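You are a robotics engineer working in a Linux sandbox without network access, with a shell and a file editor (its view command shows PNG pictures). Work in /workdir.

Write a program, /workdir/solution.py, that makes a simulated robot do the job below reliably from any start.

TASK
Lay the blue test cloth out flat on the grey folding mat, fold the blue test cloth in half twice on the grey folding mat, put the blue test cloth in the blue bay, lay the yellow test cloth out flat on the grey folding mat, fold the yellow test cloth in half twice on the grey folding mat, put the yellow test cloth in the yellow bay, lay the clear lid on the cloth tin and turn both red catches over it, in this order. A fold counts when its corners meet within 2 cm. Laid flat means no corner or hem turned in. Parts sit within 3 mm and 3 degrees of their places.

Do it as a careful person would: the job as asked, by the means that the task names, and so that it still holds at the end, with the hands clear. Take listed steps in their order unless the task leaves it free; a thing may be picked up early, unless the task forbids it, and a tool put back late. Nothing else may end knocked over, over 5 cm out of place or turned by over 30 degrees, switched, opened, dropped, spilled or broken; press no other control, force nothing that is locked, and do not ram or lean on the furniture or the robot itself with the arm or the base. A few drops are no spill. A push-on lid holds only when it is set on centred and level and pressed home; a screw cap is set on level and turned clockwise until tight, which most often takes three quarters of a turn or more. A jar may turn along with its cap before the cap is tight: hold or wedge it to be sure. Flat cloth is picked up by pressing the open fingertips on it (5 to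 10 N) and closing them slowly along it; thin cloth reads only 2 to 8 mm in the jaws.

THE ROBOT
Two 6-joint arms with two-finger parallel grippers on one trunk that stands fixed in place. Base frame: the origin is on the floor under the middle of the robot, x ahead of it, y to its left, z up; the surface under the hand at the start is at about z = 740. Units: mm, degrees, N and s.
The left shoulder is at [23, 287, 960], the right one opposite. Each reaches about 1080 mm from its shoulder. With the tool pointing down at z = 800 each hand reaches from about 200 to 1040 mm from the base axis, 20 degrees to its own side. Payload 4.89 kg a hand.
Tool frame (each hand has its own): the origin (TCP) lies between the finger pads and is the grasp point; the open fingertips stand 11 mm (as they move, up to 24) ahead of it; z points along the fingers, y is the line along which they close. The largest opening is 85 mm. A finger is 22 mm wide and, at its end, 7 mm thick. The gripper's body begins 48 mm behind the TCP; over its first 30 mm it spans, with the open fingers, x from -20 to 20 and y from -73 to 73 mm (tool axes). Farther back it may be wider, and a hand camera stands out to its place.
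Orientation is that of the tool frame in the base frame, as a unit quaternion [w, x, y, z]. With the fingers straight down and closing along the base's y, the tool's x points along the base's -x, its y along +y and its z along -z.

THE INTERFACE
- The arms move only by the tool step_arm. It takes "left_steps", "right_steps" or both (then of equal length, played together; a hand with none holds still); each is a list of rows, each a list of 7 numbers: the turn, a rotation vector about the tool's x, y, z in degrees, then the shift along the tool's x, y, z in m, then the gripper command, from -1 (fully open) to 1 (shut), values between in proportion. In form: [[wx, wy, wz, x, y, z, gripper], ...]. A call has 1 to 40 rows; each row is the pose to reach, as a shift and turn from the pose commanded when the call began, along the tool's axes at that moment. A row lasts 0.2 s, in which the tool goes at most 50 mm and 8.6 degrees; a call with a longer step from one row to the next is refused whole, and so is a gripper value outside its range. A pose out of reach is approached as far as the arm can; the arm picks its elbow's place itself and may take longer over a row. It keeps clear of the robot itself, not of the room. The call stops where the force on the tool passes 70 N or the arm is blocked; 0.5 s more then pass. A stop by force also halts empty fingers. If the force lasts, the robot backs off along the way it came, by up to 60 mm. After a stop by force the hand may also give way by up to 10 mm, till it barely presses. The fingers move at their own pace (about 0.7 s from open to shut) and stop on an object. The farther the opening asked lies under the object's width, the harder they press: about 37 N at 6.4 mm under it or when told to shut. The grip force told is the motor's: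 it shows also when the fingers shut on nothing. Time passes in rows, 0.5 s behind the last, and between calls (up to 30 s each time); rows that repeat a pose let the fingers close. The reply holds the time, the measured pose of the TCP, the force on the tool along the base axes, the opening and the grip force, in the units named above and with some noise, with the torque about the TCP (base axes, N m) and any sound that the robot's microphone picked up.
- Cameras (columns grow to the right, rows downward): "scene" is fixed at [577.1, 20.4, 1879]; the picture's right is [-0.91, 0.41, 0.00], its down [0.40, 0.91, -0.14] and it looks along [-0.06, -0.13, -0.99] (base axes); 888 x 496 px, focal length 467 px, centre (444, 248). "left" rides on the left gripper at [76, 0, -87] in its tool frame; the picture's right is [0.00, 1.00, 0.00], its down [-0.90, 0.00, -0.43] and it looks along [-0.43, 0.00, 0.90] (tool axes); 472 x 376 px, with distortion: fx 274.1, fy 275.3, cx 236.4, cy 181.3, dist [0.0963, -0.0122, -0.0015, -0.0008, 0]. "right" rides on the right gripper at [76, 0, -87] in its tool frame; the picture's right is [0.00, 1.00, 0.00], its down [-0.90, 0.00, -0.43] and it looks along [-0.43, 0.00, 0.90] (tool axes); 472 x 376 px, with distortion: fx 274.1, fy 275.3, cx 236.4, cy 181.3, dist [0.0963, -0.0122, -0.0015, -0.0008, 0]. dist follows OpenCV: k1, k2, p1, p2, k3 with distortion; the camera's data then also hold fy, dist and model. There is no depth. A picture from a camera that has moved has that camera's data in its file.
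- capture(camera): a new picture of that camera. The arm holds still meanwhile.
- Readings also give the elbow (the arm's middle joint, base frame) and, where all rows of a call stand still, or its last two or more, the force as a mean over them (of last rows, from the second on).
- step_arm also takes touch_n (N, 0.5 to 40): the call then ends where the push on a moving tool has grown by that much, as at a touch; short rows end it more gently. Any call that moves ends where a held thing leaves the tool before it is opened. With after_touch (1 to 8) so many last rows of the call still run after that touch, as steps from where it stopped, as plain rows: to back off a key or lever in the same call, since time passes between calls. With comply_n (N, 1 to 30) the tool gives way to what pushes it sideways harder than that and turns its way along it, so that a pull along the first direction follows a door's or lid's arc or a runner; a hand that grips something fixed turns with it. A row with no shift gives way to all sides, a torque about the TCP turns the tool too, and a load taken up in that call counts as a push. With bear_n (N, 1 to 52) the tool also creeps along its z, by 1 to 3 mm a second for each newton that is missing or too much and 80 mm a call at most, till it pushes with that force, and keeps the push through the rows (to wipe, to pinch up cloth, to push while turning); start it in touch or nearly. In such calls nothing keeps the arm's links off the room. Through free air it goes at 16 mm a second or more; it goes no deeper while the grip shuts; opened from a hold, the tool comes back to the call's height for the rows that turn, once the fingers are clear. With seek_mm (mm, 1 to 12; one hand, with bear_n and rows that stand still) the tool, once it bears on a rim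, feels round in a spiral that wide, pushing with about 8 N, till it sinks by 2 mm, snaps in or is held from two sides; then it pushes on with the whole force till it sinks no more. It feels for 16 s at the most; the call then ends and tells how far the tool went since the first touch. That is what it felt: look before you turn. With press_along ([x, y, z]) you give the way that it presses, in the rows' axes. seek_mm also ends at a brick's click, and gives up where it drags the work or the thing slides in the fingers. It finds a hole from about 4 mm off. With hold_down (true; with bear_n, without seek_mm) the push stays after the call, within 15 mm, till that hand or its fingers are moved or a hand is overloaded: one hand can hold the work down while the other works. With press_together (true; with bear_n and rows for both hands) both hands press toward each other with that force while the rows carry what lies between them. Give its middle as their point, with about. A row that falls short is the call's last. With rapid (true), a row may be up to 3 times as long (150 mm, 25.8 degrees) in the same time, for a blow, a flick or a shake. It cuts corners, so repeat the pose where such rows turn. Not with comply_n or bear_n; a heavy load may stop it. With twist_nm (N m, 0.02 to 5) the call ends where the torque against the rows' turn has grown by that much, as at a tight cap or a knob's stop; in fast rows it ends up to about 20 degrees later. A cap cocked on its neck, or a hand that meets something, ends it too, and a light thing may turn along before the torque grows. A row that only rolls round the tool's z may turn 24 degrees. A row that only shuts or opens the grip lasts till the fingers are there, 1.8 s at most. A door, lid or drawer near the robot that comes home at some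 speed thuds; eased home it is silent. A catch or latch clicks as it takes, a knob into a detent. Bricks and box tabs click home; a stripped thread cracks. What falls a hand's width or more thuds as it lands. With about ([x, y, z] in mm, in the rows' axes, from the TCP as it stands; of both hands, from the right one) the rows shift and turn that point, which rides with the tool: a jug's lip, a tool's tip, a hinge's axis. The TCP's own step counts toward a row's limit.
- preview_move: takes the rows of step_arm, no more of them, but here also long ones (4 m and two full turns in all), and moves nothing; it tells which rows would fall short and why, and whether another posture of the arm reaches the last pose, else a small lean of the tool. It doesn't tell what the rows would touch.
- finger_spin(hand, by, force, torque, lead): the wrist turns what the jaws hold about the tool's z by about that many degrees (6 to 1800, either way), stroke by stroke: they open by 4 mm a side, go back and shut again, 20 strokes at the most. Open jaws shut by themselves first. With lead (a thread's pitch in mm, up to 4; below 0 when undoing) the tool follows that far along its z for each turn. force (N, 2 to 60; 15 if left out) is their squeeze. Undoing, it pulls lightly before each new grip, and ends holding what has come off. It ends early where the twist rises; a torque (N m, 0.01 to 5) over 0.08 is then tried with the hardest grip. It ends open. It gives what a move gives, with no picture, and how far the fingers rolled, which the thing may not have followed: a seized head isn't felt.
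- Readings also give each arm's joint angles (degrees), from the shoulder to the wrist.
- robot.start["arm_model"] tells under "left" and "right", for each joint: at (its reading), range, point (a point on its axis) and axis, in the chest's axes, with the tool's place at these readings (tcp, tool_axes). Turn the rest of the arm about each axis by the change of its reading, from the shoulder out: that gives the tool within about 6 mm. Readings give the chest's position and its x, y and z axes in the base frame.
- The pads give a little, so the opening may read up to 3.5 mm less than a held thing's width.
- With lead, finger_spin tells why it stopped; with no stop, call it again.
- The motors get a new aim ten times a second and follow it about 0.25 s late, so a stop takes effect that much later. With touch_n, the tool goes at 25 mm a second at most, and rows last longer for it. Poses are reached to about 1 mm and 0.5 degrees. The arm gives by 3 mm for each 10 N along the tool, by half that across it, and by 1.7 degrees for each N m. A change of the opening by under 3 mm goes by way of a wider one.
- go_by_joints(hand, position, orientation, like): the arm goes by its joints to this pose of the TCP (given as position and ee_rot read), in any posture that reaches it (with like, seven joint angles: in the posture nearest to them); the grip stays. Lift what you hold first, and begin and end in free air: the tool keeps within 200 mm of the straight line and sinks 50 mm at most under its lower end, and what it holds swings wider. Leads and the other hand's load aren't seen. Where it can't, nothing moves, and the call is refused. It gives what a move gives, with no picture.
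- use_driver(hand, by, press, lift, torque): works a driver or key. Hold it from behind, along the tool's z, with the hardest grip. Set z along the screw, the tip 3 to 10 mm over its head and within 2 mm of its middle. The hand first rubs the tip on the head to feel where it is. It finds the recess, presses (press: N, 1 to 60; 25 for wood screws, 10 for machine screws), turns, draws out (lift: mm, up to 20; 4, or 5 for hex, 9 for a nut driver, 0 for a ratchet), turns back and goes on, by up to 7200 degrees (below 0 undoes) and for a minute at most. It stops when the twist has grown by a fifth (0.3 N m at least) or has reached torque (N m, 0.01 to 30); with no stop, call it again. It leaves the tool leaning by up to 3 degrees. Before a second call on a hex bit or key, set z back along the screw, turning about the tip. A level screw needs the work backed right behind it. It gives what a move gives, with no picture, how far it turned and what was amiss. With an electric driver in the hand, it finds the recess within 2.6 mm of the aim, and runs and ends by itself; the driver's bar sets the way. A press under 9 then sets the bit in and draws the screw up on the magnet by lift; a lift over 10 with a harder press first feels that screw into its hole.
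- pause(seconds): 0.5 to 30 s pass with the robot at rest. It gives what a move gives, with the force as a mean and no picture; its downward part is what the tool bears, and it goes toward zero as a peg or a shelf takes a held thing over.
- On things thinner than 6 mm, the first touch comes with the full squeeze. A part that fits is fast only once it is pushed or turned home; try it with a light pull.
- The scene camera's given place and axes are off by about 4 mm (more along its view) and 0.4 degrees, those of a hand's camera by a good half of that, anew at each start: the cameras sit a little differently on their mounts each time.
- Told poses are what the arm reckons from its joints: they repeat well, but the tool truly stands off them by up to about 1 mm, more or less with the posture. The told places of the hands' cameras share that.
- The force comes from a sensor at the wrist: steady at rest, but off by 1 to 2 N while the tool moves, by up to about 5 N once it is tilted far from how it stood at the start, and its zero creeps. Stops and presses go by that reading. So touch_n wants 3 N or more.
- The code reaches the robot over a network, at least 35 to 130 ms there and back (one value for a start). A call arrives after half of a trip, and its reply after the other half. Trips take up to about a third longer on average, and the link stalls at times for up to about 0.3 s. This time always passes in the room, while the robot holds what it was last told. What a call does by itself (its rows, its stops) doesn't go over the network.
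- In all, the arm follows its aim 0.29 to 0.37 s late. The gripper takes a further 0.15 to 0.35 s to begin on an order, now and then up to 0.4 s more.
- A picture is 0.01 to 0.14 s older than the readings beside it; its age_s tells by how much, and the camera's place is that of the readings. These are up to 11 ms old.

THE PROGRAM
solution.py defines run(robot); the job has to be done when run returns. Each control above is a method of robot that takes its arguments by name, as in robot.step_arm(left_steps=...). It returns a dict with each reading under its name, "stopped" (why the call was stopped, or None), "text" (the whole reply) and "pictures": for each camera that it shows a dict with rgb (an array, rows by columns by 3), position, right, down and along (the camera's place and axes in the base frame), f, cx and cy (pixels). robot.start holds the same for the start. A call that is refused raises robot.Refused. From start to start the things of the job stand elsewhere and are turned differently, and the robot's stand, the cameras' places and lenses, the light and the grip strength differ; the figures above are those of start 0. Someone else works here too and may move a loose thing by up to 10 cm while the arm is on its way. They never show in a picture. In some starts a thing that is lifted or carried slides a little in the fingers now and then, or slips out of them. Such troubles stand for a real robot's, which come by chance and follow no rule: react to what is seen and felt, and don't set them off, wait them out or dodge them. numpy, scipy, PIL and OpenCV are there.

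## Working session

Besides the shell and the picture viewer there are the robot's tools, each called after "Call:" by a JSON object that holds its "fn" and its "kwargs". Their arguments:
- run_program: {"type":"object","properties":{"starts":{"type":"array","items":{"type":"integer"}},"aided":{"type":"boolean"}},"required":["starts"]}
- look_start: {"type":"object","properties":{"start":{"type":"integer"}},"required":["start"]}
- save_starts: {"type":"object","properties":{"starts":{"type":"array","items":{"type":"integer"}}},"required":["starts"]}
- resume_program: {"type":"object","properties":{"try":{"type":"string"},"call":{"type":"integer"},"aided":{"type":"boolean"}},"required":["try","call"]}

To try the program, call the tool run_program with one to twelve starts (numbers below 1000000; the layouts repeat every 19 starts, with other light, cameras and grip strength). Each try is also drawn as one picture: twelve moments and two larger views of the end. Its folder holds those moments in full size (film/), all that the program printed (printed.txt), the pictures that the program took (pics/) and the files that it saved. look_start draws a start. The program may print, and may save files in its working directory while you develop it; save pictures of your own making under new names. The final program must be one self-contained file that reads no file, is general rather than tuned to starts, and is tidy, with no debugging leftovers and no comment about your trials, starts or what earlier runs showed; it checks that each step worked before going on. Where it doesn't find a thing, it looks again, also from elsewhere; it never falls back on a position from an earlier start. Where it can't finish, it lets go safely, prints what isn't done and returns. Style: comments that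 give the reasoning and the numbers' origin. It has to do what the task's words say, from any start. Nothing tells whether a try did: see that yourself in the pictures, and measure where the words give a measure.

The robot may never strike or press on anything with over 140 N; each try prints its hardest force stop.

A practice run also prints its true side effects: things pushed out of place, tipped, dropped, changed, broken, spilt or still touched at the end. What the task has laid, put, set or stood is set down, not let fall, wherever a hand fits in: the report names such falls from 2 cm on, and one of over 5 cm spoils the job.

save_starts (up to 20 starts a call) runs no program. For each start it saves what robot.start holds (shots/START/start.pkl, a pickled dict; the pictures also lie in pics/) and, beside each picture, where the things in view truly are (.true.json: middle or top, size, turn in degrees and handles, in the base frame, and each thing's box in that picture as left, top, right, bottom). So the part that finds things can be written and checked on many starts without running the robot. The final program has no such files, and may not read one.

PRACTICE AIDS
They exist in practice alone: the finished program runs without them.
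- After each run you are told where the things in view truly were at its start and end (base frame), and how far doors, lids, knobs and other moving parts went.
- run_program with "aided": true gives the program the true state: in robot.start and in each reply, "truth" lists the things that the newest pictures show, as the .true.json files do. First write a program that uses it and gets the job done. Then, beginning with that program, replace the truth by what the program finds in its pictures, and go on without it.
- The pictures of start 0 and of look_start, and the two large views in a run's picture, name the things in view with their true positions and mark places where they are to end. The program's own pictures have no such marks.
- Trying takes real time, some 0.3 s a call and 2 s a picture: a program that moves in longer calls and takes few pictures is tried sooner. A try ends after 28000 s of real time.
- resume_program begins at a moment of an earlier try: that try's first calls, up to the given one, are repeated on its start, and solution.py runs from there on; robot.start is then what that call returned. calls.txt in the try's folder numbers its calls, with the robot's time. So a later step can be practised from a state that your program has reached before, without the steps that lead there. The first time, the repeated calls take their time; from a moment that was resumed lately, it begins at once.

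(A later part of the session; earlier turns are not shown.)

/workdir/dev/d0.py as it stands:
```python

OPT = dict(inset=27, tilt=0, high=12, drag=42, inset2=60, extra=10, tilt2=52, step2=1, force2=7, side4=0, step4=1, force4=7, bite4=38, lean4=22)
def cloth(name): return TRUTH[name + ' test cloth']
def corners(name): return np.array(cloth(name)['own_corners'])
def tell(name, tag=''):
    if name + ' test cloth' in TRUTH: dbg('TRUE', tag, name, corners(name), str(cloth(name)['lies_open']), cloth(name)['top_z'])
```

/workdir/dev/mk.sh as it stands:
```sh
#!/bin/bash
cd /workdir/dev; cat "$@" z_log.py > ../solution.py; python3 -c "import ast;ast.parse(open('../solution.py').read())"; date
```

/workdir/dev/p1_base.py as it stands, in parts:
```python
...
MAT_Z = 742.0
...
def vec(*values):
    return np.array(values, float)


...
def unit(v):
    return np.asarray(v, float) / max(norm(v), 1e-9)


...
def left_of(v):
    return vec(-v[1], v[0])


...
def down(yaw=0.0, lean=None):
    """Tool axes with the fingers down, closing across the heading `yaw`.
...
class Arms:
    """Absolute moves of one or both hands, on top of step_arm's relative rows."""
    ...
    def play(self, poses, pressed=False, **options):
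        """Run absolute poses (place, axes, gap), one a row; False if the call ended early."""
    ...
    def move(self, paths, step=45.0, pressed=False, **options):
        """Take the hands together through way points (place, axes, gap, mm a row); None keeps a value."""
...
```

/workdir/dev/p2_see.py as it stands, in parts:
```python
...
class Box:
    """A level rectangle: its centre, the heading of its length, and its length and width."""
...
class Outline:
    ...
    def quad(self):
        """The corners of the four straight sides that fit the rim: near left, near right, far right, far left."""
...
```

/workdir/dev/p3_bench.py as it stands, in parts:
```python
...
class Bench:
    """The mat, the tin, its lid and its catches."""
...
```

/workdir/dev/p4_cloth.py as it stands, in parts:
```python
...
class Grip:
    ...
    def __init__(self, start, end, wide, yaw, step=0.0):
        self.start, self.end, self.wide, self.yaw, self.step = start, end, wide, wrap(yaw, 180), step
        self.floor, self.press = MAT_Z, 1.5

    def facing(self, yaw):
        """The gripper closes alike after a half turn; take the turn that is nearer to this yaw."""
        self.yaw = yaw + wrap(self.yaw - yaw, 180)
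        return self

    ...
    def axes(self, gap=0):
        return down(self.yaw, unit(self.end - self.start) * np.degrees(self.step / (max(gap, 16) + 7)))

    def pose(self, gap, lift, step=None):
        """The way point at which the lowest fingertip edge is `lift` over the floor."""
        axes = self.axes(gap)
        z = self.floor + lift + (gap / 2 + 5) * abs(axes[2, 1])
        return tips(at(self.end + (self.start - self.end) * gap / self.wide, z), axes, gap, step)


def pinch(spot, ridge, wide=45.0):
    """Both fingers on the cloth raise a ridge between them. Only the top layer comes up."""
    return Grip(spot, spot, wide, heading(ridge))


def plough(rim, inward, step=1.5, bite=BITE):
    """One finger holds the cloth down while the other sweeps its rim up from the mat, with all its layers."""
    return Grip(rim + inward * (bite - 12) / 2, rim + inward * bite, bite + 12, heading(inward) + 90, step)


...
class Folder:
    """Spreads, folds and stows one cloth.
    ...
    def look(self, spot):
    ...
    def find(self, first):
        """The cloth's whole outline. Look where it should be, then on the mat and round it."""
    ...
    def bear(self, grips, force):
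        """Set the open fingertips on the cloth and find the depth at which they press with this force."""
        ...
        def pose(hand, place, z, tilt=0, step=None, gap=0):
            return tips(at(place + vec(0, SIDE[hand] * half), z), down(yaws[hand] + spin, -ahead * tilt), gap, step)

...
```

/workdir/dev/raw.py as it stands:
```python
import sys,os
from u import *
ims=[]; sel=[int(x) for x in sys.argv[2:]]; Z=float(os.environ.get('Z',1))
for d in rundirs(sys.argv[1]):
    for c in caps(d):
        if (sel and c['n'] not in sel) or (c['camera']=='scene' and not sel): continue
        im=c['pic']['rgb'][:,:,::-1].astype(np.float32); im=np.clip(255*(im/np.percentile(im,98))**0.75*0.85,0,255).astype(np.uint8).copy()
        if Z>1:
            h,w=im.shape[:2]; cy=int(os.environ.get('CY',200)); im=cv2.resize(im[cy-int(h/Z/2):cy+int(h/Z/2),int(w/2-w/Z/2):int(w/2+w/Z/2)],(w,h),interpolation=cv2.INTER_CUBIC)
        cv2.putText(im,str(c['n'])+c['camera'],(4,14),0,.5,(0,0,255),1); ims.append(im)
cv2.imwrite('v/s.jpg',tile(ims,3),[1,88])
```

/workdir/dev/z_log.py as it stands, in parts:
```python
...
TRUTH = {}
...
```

View /workdir/dev/v/s.jpg

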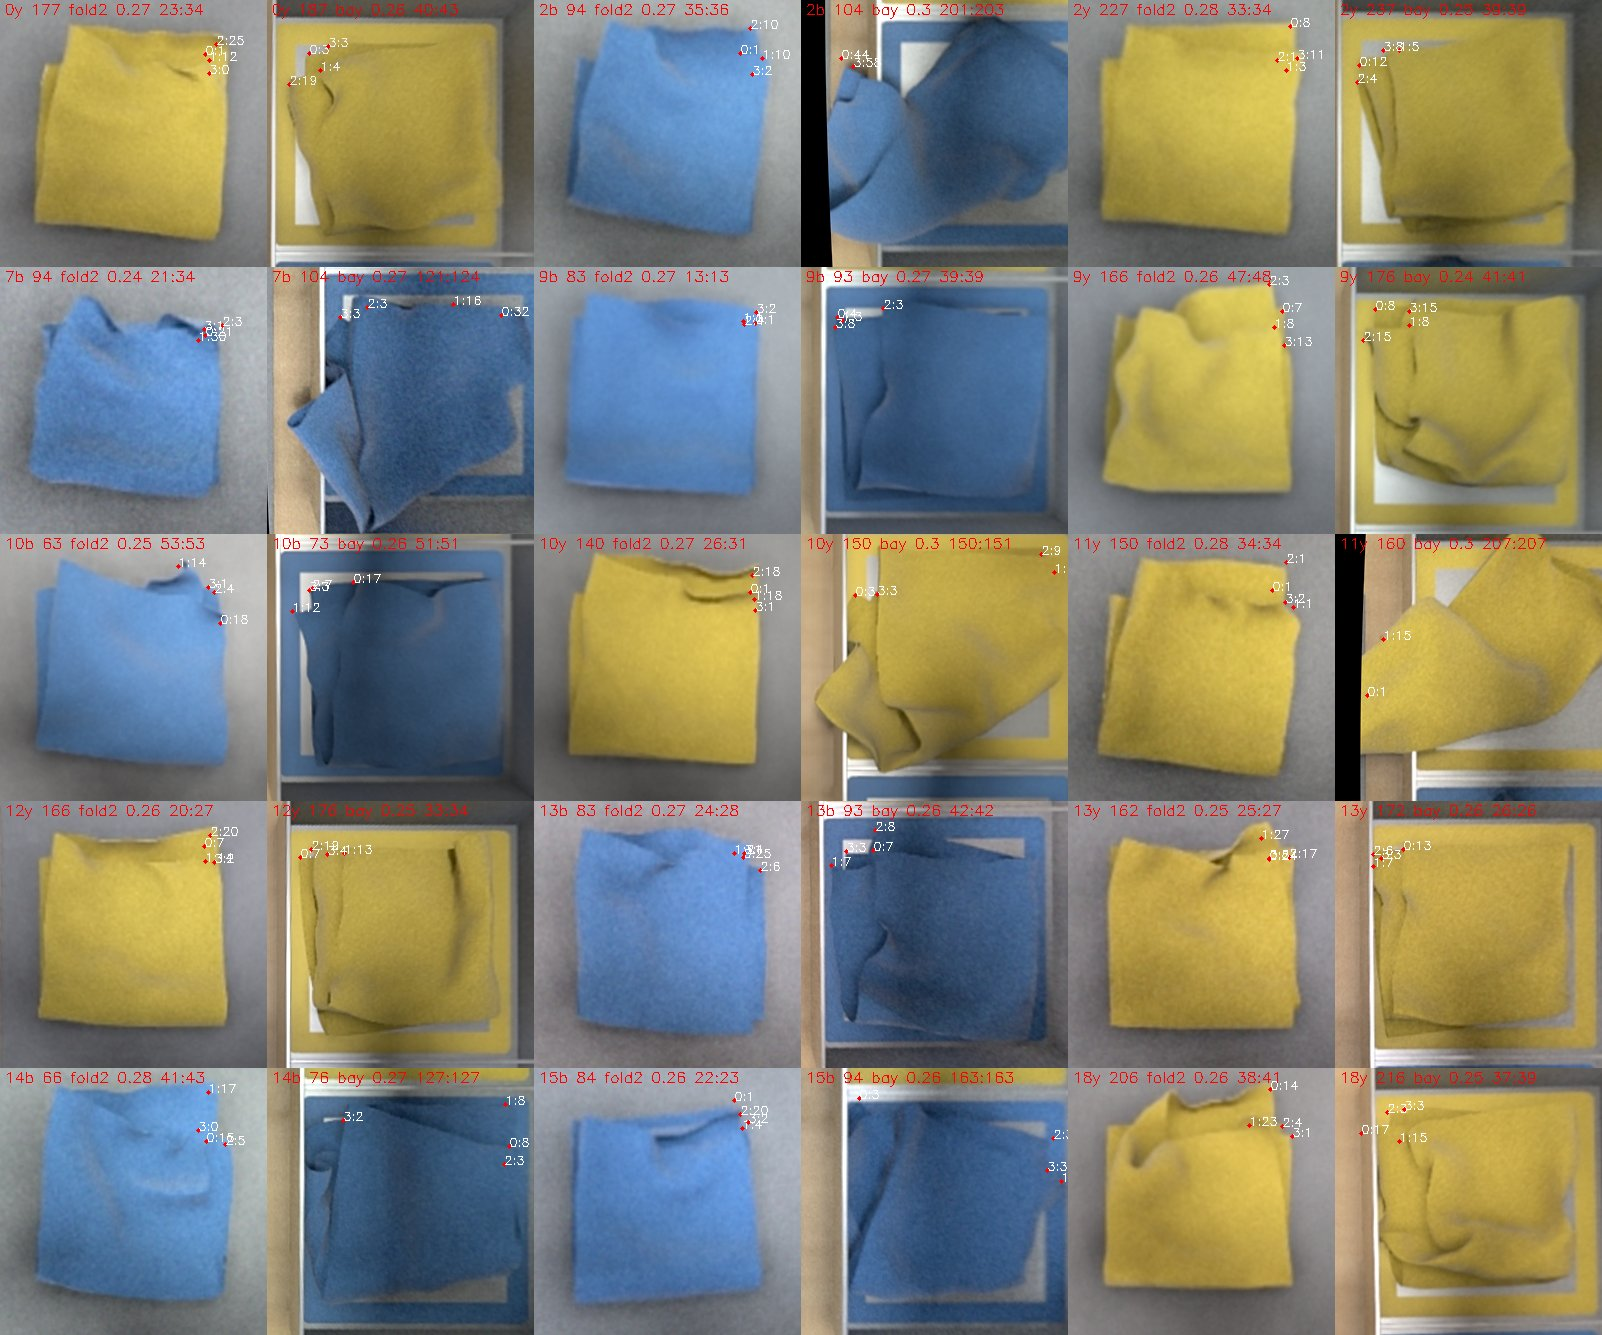

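```bash
cd /workdir/dev; cat y2.py; grep -n -B2 "TRUE fold1" ../runs/041_start11/log.txt | cut -c1-200 | head -4;  grep -n -B2 "TRUE fold1" ../runs/041_start0/log.txt | cut -c1-200| head -4; grep -A1 "TRUE fold1" ../runs/041_start11/log.txt | head -2; sed -n 40,48p ../runs/041_start11/calls.txt
cat > d1.py <<'E'
def setup(robot, colour='blue'):
    a = Arms(robot); b = Bench(a)
    a.look('scene')
    b.mat = np.array(TRUTH['grey folding mat']['top'][:2]); b.grey = (1, 1, 1)
    b.tin = Box(b.mat + vec(45, -360), 0, (358, 184))
    return a, b, Folder(a, b, colour)
E
cat > g1.py <<'E'
def run(robot):
    a, b, f = setup(robot)
    q = f.find(f.middle).quad(); tell('blue', 'fold1')
    along = unit(q[2] - q[1])
    g = plough(q[1] + 13 * unit(q[0] - q[1]), along, 1.5).facing(90)
    f.bear({'right': g}, 7)
    a.look('right')
    for gap in (42, 34, 26, 18, 12, 7, 0):
        a.play({'right': [g.pose(gap, -g.press * min(1, gap / 12))[:3]] * 2}, pressed=True)
        a.look('right'); tell('blue', f'g{gap}')
    a.move({'right': [g.pose(0, 25, 12), ()]}, pressed=True); a.look('right'); tell('blue', 'up')
E
./mk.sh p1_base.py p2_see.py p3_bench.py p4_cloth.py d0.py d1.py g1.py
```

```text
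ERR = vec(0, 0)
def run(robot):
    global ERR
    a = Arms(robot); b = Bench(a)
    k = int(abs(a.pos('right')[0] * 10)) % 3
    ERR = [vec(0, 0), vec(0, 0), vec(-1, 2.5)][k]; print('ERR', ERR)
    b.survey(); print('mat', np.round(b.mat - TRUTH['grey folding mat']['top'][:2], 1), np.round(a.mount['right'], 2))
    
    t = b.see_tin()[0]; print('tin', np.round(t.centre - TRUTH['cloth tin']['centre'][:2], 1), round(t.yaw, 2))
    b.lay_lid()
    a.move({h: [b.parked(h)] for h in HANDS})
65-[46 217s t=100.2] step_arm 9  l:[471.7, 258.0, 1020.3] F[0.3, -0.2, -0.4] T[0.02, 0.04] g24.1/0.0 r:[605.6, -79.9, 1102.8] F[0.5, -0.5, 0.6] T[0.07, 0.05] g85.1/0.0
66-[47 218s t=None] capture  {'camera': 'right'}
67:TRUE fold1 blue [[444.0, -95.0, 743.0], [447.0, -98.0, 743.0], [719.0, -97.0, 746.0], [718.0, -96.0, 743.0]] 0.53 758.0
--
116-[77 395s t=174.6] step_arm 9  l:[424.6, 257.9, 1019.7] F[0.3, -0.8, 0.1] T[0.11, 0.05] g23.9/0.1 r:[555.7, -79.4, 1103.5] F[-1.0, 0.7, 0.4] T[-0.11, -0.13] g85.1/0.0
117-[78 396s t=None] capture  {'camera': 'right'}
118:TRUE fold1 blue [[393.0, -99.0, 743.0], [397.0, -98.0, 744.0], [671.0, -98.0, 743.0], [668.0, -98.0, 743.0]] 0.53 747.0
--
TRUE fold1 blue [[444.0, -95.0, 743.0], [447.0, -98.0, 743.0], [719.0, -97.0, 746.0], [718.0, -96.0, 743.0]] 0.53 758.0
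QUAD [[441.8, 37.4], [444.1, -101.1], [719.1, -99.5], [716.3, 36.9]] [138.6, 275.0, 136.4, 274.4] [1.9, 1.9, 0.8, 1.4] [13.4, 4.8, 6.1, 4.5]
40 83.9 s step_arm
41 85.8 s step_arm
42 89.5 s step_arm
43 90.5 s step_arm
44 95.4 s step_arm
45 97.7 s step_arm
46 100.2 s step_arm
47 100.3 s capture
48 104.3 s step_arm
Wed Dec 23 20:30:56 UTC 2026
```

Call:
{"fn": "resume_program", "kwargs": {"try": "041_start11", "call": 47, "aided": true}}

```text
start 11: the program ran to its end; ended at 120 s after 22 calls; force stops 0; side effects: fab blue is still touched; picture: runs/042_start11/film.png
truly, at the start (base frame, mm): blue test cloth middle [909.0, 57.0, 754.0], its own corners [[813.0, 61.0, 741.0], [783.0, 14.0, 741.0], [958.0, -65.0, 764.0], [996.0, 132.0, 745.0]], 40% lying open; grey folding mat top [595.0, -82.0, 742.0], turned -90.0 degrees; blue bay top [550.0, -442.0, 744.0], turned -90.0 degrees; yellow test cloth middle [959.0, -198.0, 755.0], its own corners [[952.0, -151.0, 741.0], [881.0, -191.0, 759.0], [962.0, -324.0, 741.0], [1038.0, -199.0, 741.0]], 27% lying open; yellow bay top [730.0, -442.0, 744.0], turned -90.0 degrees; clear tin lid middle [708.0, 286.0, 757.0], turned 98.0 degrees; cloth tin middle [640.0, -442.0, 765.0], turned -90.0 degrees; front turn catch middle [448.0, -438.0, 800.0], turned to -0.0 degrees (shut 0.0, open 90.0); back turn catch middle [832.0, -438.0, 800.0], turned to 0.0 degrees (shut 0.0, open 90.0)
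truly, at the end (base frame, mm): blue test cloth middle [584.0, -36.0, 749.0], its own corners [[480.0, -95.0, 767.0], [480.0, -98.0, 770.0], [718.0, -97.0, 746.0], [718.0, -96.0, 743.0]], 48% lying open; grey folding mat top [595.0, -82.0, 742.0], turned -90.0 degrees; blue bay top [550.0, -442.0, 744.0], turned -90.0 degrees; yellow test cloth middle [959.0, -198.0, 755.0], its own corners [[952.0, -151.0, 741.0], [881.0, -191.0, 759.0], [962.0, -324.0, 741.0], [1038.0, -199.0, 741.0]], 27% lying open; yellow bay top [730.0, -442.0, 744.0], turned -90.0 degrees; clear tin lid middle [708.0, 286.0, 757.0], turned 98.0 degrees; front turn catch middle [448.0, -438.0, 800.0], turned to -0.0 degrees (shut 0.0, open 90.0); cloth tin middle [640.0, -442.0, 765.0], turned -90.0 degrees
truly, parts that move: front turn catch turns from 0 (shut) to 90 (open) degrees: -0 at the start, -0 to -0 on the way, -0 at the end; back turn catch turns from 0 (shut) to 90 (open) degrees: 0 at the start, 0 to 0 on the way, 0 at the end
```

```bash
cd /workdir/dev; R=$(ls ../runs | tail -1); echo $R; grep -E "TRUE|Error" ../runs/$R/log.txt; Z=2.2 CY=205 python3 raw.py ${R:0:3}
```

```text
042_start11
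TRUE fold1 blue [[444.0, -95.0, 743.0], [447.0, -98.0, 743.0], [719.0, -97.0, 746.0], [718.0, -96.0, 743.0]] 0.53 758.0
TRUE g42 blue [[444.0, -95.0, 743.0], [445.0, -98.0, 743.0], [719.0, -97.0, 746.0], [718.0, -96.0, 743.0]] 0.53 758.0
TRUE g34 blue [[446.0, -95.0, 742.0], [448.0, -98.0, 743.0], [719.0, -97.0, 746.0], [718.0, -96.0, 743.0]] 0.52 758.0
TRUE g26 blue [[454.0, -95.0, 742.0], [458.0, -98.0, 744.0], [719.0, -97.0, 746.0], [718.0, -96.0, 743.0]] 0.51 757.0
TRUE g18 blue [[465.0, -95.0, 742.0], [466.0, -97.0, 746.0], [718.0, -97.0, 746.0], [718.0, -96.0, 743.0]] 0.5 760.0
TRUE g12 blue [[471.0, -95.0, 742.0], [471.0, -97.0, 746.0], [718.0, -97.0, 746.0], [718.0, -96.0, 743.0]] 0.5 760.0
TRUE g7 blue [[476.0, -95.0, 742.0], [476.0, -97.0, 746.0], [718.0, -97.0, 746.0], [718.0, -96.0, 743.0]] 0.49 761.0
TRUE g0 blue [[480.0, -95.0, 743.0], [480.0, -98.0, 746.0], [718.0, -97.0, 746.0], [718.0, -96.0, 743.0]] 0.48 761.0
TRUE up blue [[480.0, -95.0, 767.0], [480.0, -98.0, 770.0], [718.0, -97.0, 746.0], [718.0, -96.0, 743.0]] 0.48 785.0
```

View /workdir/dev/v/s.jpg

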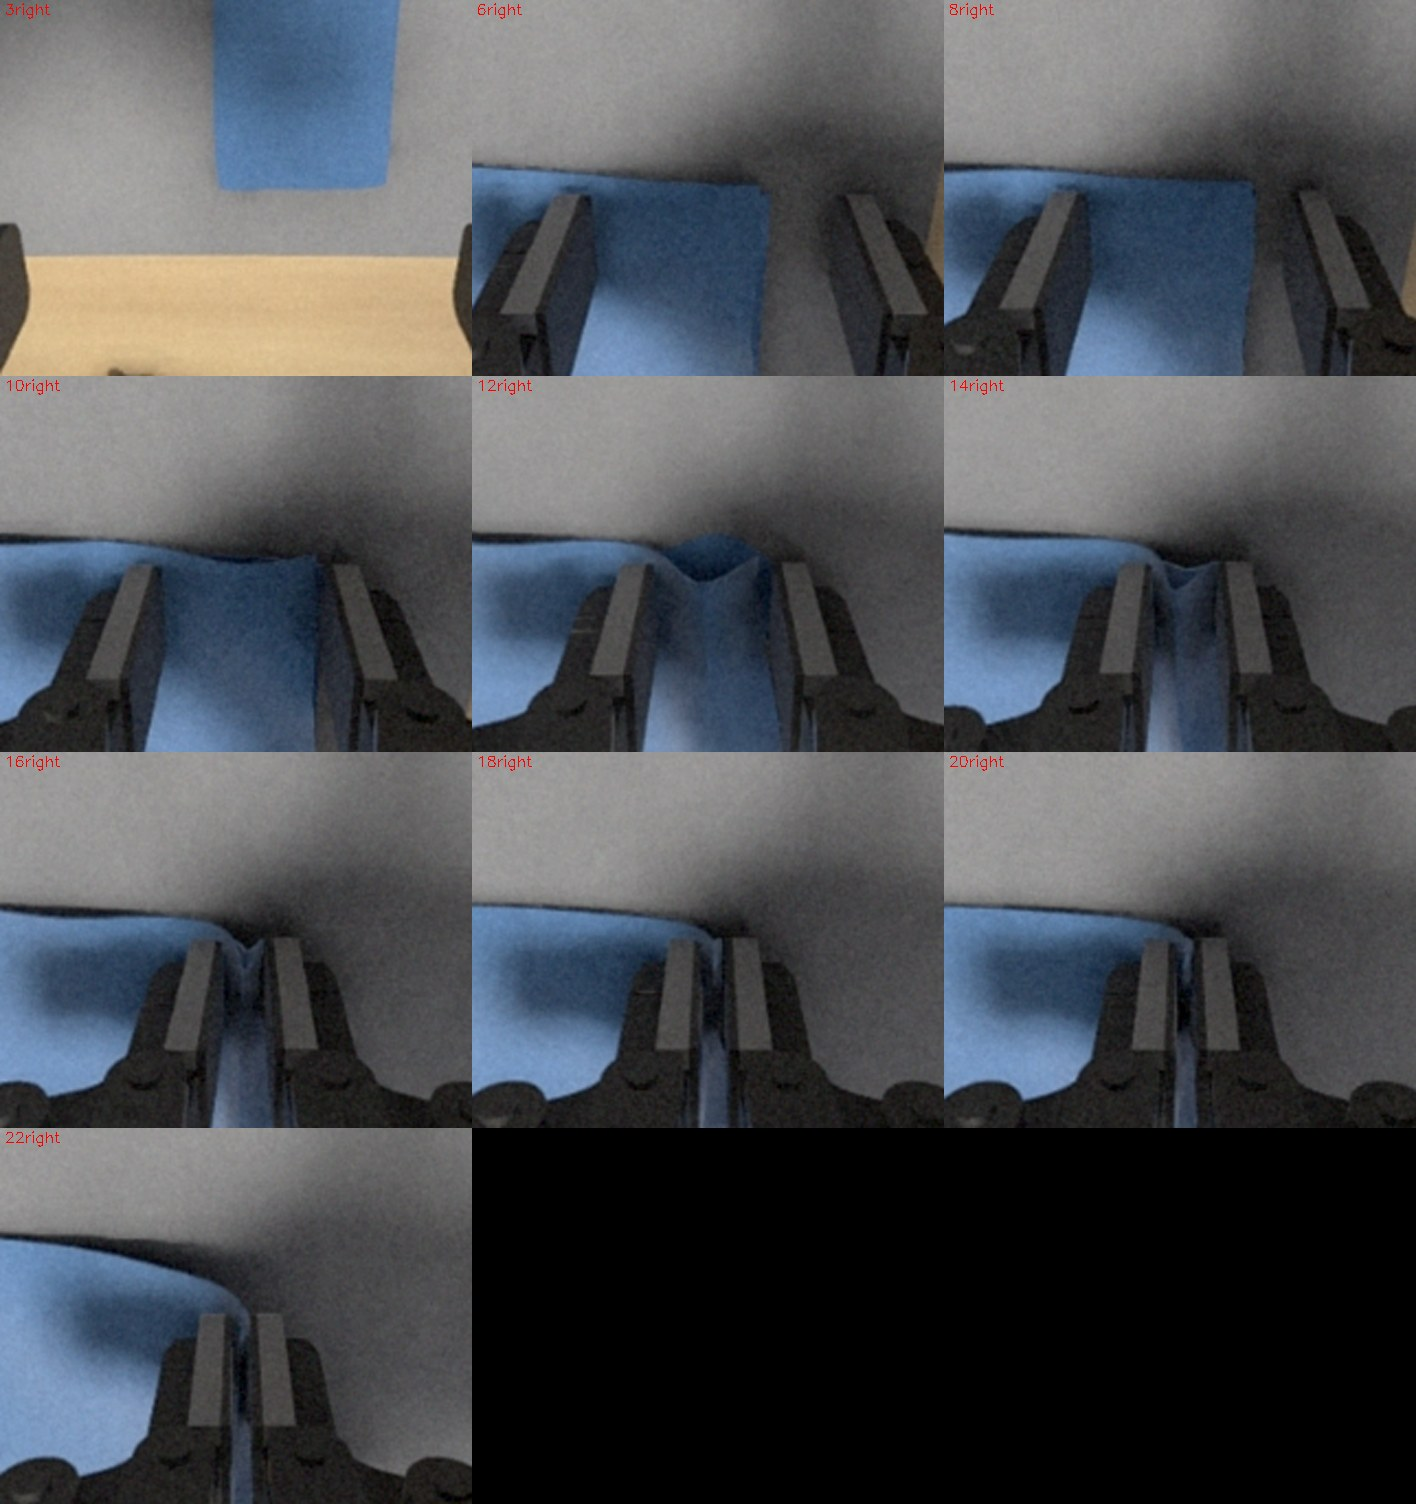

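```bash
cd /workdir/dev; python3 - <<'E'
s=open('p4_cloth.py').read()
s=s.replace("self.floor, self.press = MAT_Z, 1.5","self.floor, self.press, self.lean = MAT_Z, 1.5, vec(0, 0)")
s=s.replace("return down(self.yaw, unit(self.end - self.start) * np.degrees(self.step / (max(gap, 16) + 7)))","return down(self.yaw, self.lean + unit(self.end - self.start) * np.degrees(self.step / (max(gap, 16) + 7)))")
s=s.replace("(gap / 2 + 5) * abs(axes[2, 1])","(gap / 2 + 5) * abs(axes[2, 1]) + 11 * abs(axes[2, 0])")
open('p4_cloth.py','w').write(s)
E
cat > g1.py <<'E'
def run(robot):
    a, b, f = setup(robot)
    o = f.find(f.middle); q = o.quad(); tell('blue', 'fold1')
    inward = left_of(unit(q[2] - q[1]))
    for force, inset, lean in ((8, 11, 0), (18, 11, 0), (30, 11, 0), (10, -5, 0), (10, 11, 12)):
        g = pinch(q[1:3].mean(0) + inset * inward, inward).facing(90); g.lean = inward * lean
        f.bear({'right': g}, force)
        a.play({'right': [g.pose(gap, -g.press)[:3] for gap in (45, 45, 42, 39, 36, 33, 30, 27, 24, 24)]}, pressed=True)
        a.look('right'); tell('blue', f'f{force}')
        a.play({'right': [g.pose(gap, -g.press)[:3] for gap in (31, 38, 45, 45)] + [g.pose(45, 25)[:3]]}, pressed=True)
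E
./mk.sh p1_base.py p2_see.py p3_bench.py p4_cloth.py d0.py d1.py g1.py
```

```text
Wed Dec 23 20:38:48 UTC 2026
```

Call:
{"fn": "resume_program", "kwargs": {"try": "041_start11", "call": 47, "aided": true}}

```text
start 11: the program ran to its end; ended at 157 s after 28 calls; force stops 0; side effects: none; picture: runs/043_start11/film.png
truly, at the start (base frame, mm): blue test cloth middle [909.0, 57.0, 754.0], its own corners [[813.0, 61.0, 741.0], [783.0, 14.0, 741.0], [958.0, -65.0, 764.0], [996.0, 132.0, 745.0]], 40% lying open; grey folding mat top [595.0, -82.0, 742.0], turned -90.0 degrees; blue bay top [550.0, -442.0, 744.0], turned -90.0 degrees; yellow test cloth middle [959.0, -198.0, 755.0], its own corners [[952.0, -151.0, 741.0], [881.0, -191.0, 759.0], [962.0, -324.0, 741.0], [1038.0, -199.0, 741.0]], 27% lying open; yellow bay top [730.0, -442.0, 744.0], turned -90.0 degrees; clear tin lid middle [708.0, 286.0, 757.0], turned 98.0 degrees; cloth tin middle [640.0, -442.0, 765.0], turned -90.0 degrees; front turn catch middle [448.0, -438.0, 800.0], turned to -0.0 degrees (shut 0.0, open 90.0); back turn catch middle [832.0, -438.0, 800.0], turned to 0.0 degrees (shut 0.0, open 90.0)
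truly, at the end (base frame, mm): blue test cloth middle [585.0, -39.0, 745.0], its own corners [[449.0, -99.0, 743.0], [486.0, -119.0, 743.0], [699.0, -112.0, 743.0], [719.0, -95.0, 744.0]], 51% lying open; grey folding mat top [595.0, -82.0, 742.0], turned -90.0 degrees; blue bay top [550.0, -442.0, 744.0], turned -90.0 degrees; yellow test cloth middle [959.0, -198.0, 755.0], its own corners [[952.0, -151.0, 741.0], [881.0, -191.0, 759.0], [962.0, -324.0, 741.0], [1038.0, -199.0, 741.0]], 27% lying open; yellow bay top [730.0, -442.0, 744.0], turned -90.0 degrees; clear tin lid middle [708.0, 286.0, 757.0], turned 98.0 degrees; cloth tin middle [640.0, -442.0, 765.0], turned -90.0 degrees; back turn catch middle [832.0, -438.0, 800.0], turned to 0.0 degrees (shut 0.0, open 90.0)
truly, parts that move: front turn catch turns from 0 (shut) to 90 (open) degrees: -0 at the start, -0 to -0 on the way, -0 at the end; back turn catch turns from 0 (shut) to 90 (open) degrees: 0 at the start, 0 to 0 on the way, 0 at the end
```

```bash
cd /workdir/dev; R=$(ls ../runs | tail -1); echo $R; grep -E "TRUE|Error|step_arm 10 " ../runs/$R/log.txt | cut -c1-170; Z=2.2 CY=205 python3 raw.py ${R:0:3}
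```

```text
043_start11
TRUE fold1 blue [[444.0, -95.0, 743.0], [447.0, -98.0, 743.0], [719.0, -97.0, 746.0], [718.0, -96.0, 743.0]] 0.53 758.0
[6 17s t=110.4] step_arm 10  r:[580.6, -87.9, 768.0] F[1.5, -1.1, 6.7] T[0.01, 0.1] g23.3/0.5
TRUE f8 blue [[444.0, -95.0, 743.0], [461.0, -106.0, 743.0], [710.0, -102.0, 743.0], [718.0, -96.0, 744.0]] 0.51 759.0
[11 42s t=119.9] step_arm 10  r:[580.3, -87.4, 768.0] F[-0.8, 0.2, 14.4] T[0.07, 0.25] g23.3/3.7
TRUE f18 blue [[444.0, -95.0, 743.0], [461.0, -107.0, 743.0], [708.0, -104.0, 743.0], [718.0, -95.0, 744.0]] 0.51 759.0
[16 69s t=130.4] step_arm 10  r:[581.7, -87.3, 767.4] F[-0.3, -0.5, 21.4] T[0.07, 0.12] g24.8/2.0
TRUE f30 blue [[444.0, -95.0, 743.0], [471.0, -113.0, 743.0], [702.0, -108.0, 743.0], [719.0, -95.0, 744.0]] 0.52 760.0
[21 106s t=144.7] step_arm 10  r:[580.2, -103.7, 767.8] F[1.0, -0.3, 9.3] T[0.17, 0.15] g23.7/2.8
TRUE f10 blue [[445.0, -96.0, 743.0], [493.0, -119.0, 743.0], [699.0, -112.0, 743.0], [719.0, -95.0, 744.0]] 0.51 761.0
[26 136s t=153.8] step_arm 10  r:[581.1, -93.3, 769.1] F[3.4, 0.3, 9.2] T[0.01, -0.03] g23.3/2.8
TRUE f10 blue [[449.0, -99.0, 743.0], [486.0, -119.0, 743.0], [697.0, -114.0, 743.0], [719.0, -95.0, 744.0]] 0.51 759.0
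```

View /workdir/dev/v/s.jpg

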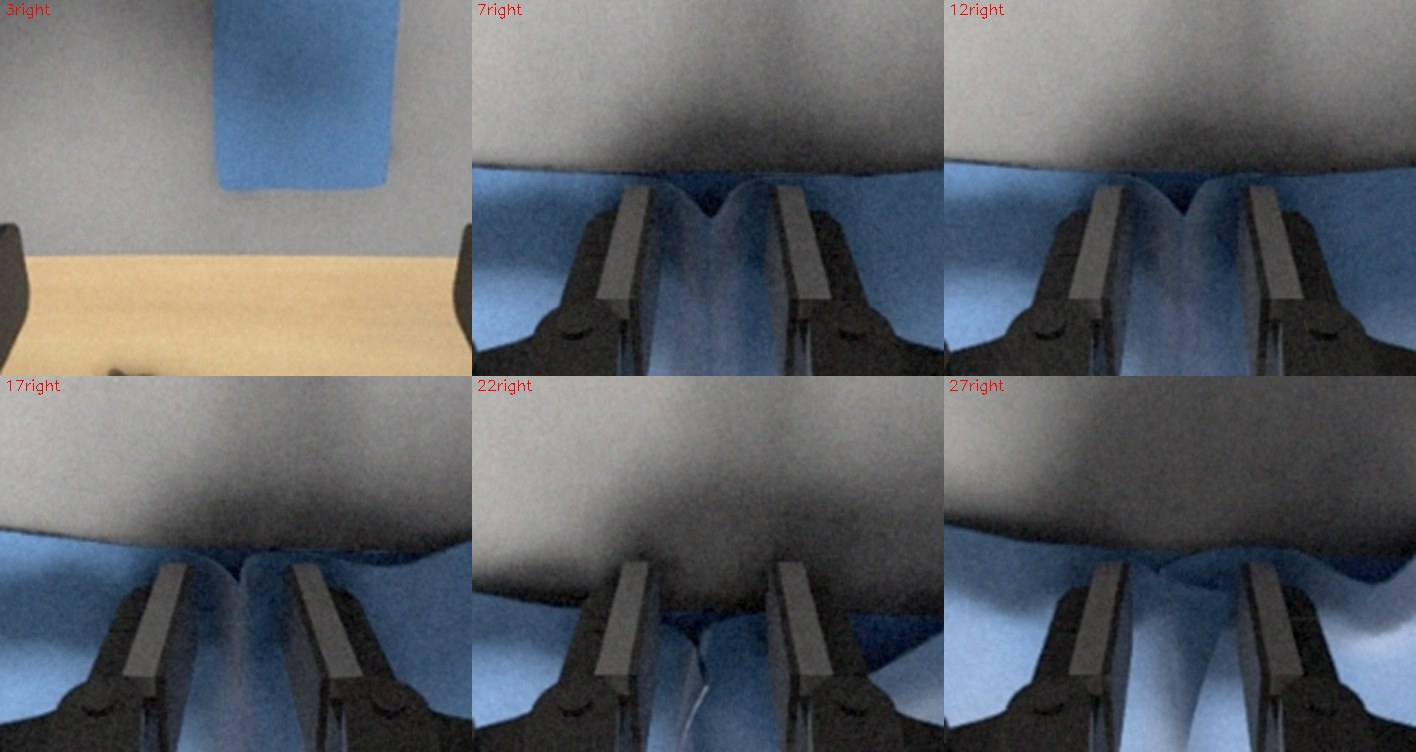

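```bash
cd /workdir/dev; cat > g1.py <<'E'
def run(robot):
    a, b, f = setup(robot)
    o = f.find(f.middle); q = o.quad(); tell('blue', 'fold1')
    inward = left_of(unit(q[2] - q[1])); rim = q[1:3].mean(0)
    g = pinch(rim + 2 * inward, inward).facing(90); g.lean = -inward * 4
    f.bear({'right': g}, 5); a.look('right')
    def shifted(d, lean):
        g.start = g.end = rim + d * inward; g.lean = inward * lean
        return g.pose(45, -g.press + 0.3 * (lean > 0), 4)
    a.move({'right': [shifted(13, -4), ()]}, pressed=True); a.look('right'); tell('blue', 'drag')
    a.move({'right': [shifted(13, 0), shifted(13, 8), ()]}, pressed=True); a.look('right'); tell('blue', 'lean')
    for gap in (36, 27, 18, 9, 0):
        a.play({'right': [g.pose(gap, -g.press * min(1, gap / 12))[:3]] * 2}, pressed=True)
        a.look('right'); tell('blue', f'g{gap}')
    a.move({'right': [g.pose(0, 35, 12), ()]}, pressed=True); a.look('right'); tell('blue', 'up')
E
./mk.sh p1_base.py p2_see.py p3_bench.py p4_cloth.py d0.py d1.py g1.py
cat > r.sh <<'E'
cd /workdir/dev; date; R=$(ls ../runs | tail -1); echo $R; grep -E "TRUE|Error|STOP|reach|GRIP|FELT|NOTE" ../runs/$R/log.txt | cut -c1-200; python3 raw.py ${R:0:3} "$@"
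E
chmod +x r.sh
```

```text
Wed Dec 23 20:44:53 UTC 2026
```

Call:
{"fn": "resume_program", "kwargs": {"try": "041_start11", "call": 47, "aided": true}}

```text
start 11: the program ran to its end; ended at 120 s after 22 calls; force stops 0; side effects: fab blue is still touched; picture: runs/044_start11/film.png
truly, at the start (base frame, mm): blue test cloth middle [909.0, 57.0, 754.0], its own corners [[813.0, 61.0, 741.0], [783.0, 14.0, 741.0], [958.0, -65.0, 764.0], [996.0, 132.0, 745.0]], 40% lying open; grey folding mat top [595.0, -82.0, 742.0], turned -90.0 degrees; blue bay top [550.0, -442.0, 744.0], turned -90.0 degrees; yellow test cloth middle [959.0, -198.0, 755.0], its own corners [[952.0, -151.0, 741.0], [881.0, -191.0, 759.0], [962.0, -324.0, 741.0], [1038.0, -199.0, 741.0]], 27% lying open; yellow bay top [730.0, -442.0, 744.0], turned -90.0 degrees; clear tin lid middle [708.0, 286.0, 757.0], turned 98.0 degrees; cloth tin middle [640.0, -442.0, 765.0], turned -90.0 degrees; front turn catch middle [448.0, -438.0, 800.0], turned to -0.0 degrees (shut 0.0, open 90.0); back turn catch middle [832.0, -438.0, 800.0], turned to 0.0 degrees (shut 0.0, open 90.0)
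truly, at the end (base frame, mm): blue test cloth middle [582.0, -38.0, 748.0], its own corners [[457.0, -106.0, 743.0], [477.0, -112.0, 743.0], [684.0, -112.0, 743.0], [706.0, -104.0, 743.0]], 48% lying open; grey folding mat top [595.0, -82.0, 742.0], turned -90.0 degrees; blue bay top [550.0, -442.0, 744.0], turned -90.0 degrees; yellow test cloth middle [959.0, -198.0, 755.0], its own corners [[952.0, -151.0, 741.0], [881.0, -191.0, 759.0], [962.0, -324.0, 741.0], [1038.0, -199.0, 741.0]], 27% lying open; yellow bay top [730.0, -442.0, 744.0], turned -90.0 degrees; clear tin lid middle [708.0, 286.0, 757.0], turned 98.0 degrees; cloth tin middle [640.0, -442.0, 765.0], turned -90.0 degrees; back turn catch middle [832.0, -438.0, 800.0], turned to 0.0 degrees (shut 0.0, open 90.0)
truly, parts that move: front turn catch turns from 0 (shut) to 90 (open) degrees: -0 at the start, -0 to -0 on the way, -0 at the end; back turn catch turns from 0 (shut) to 90 (open) degrees: 0 at the start, 0 to 0 on the way, 0 at the end
```

```bash
cd /workdir/dev; Z=1.8 CY=205 ./r.sh
```

```text
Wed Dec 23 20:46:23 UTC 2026
044_start11
TRUE fold1 blue [[444.0, -95.0, 743.0], [447.0, -98.0, 743.0], [719.0, -97.0, 746.0], [718.0, -96.0, 743.0]] 0.53 758.0
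FELT 7.3
TRUE drag blue [[444.0, -95.0, 743.0], [450.0, -98.0, 743.0], [718.0, -97.0, 747.0], [718.0, -96.0, 743.0]] 0.52 759.0
TRUE lean blue [[444.0, -95.0, 743.0], [450.0, -98.0, 743.0], [718.0, -97.0, 747.0], [718.0, -96.0, 743.0]] 0.52 759.0
TRUE g36 blue [[444.0, -95.0, 743.0], [452.0, -99.0, 743.0], [714.0, -98.0, 746.0], [717.0, -96.0, 743.0]] 0.52 758.0
TRUE g27 blue [[445.0, -96.0, 743.0], [457.0, -102.0, 743.0], [710.0, -100.0, 746.0], [714.0, -98.0, 743.0]] 0.51 758.0
TRUE g18 blue [[450.0, -100.0, 743.0], [462.0, -106.0, 743.0], [705.0, -104.0, 746.0], [710.0, -101.0, 743.0]] 0.49 759.0
TRUE g9 blue [[455.0, -104.0, 743.0], [468.0, -110.0, 743.0], [701.0, -106.0, 745.0], [706.0, -104.0, 743.0]] 0.49 760.0
TRUE g0 blue [[457.0, -106.0, 743.0], [469.0, -111.0, 743.0], [697.0, -107.0, 744.0], [706.0, -104.0, 743.0]] 0.49 761.0
TRUE up blue [[457.0, -106.0, 743.0], [477.0, -112.0, 743.0], [684.0, -112.0, 743.0], [706.0, -104.0, 743.0]] 0.48 794.0
```

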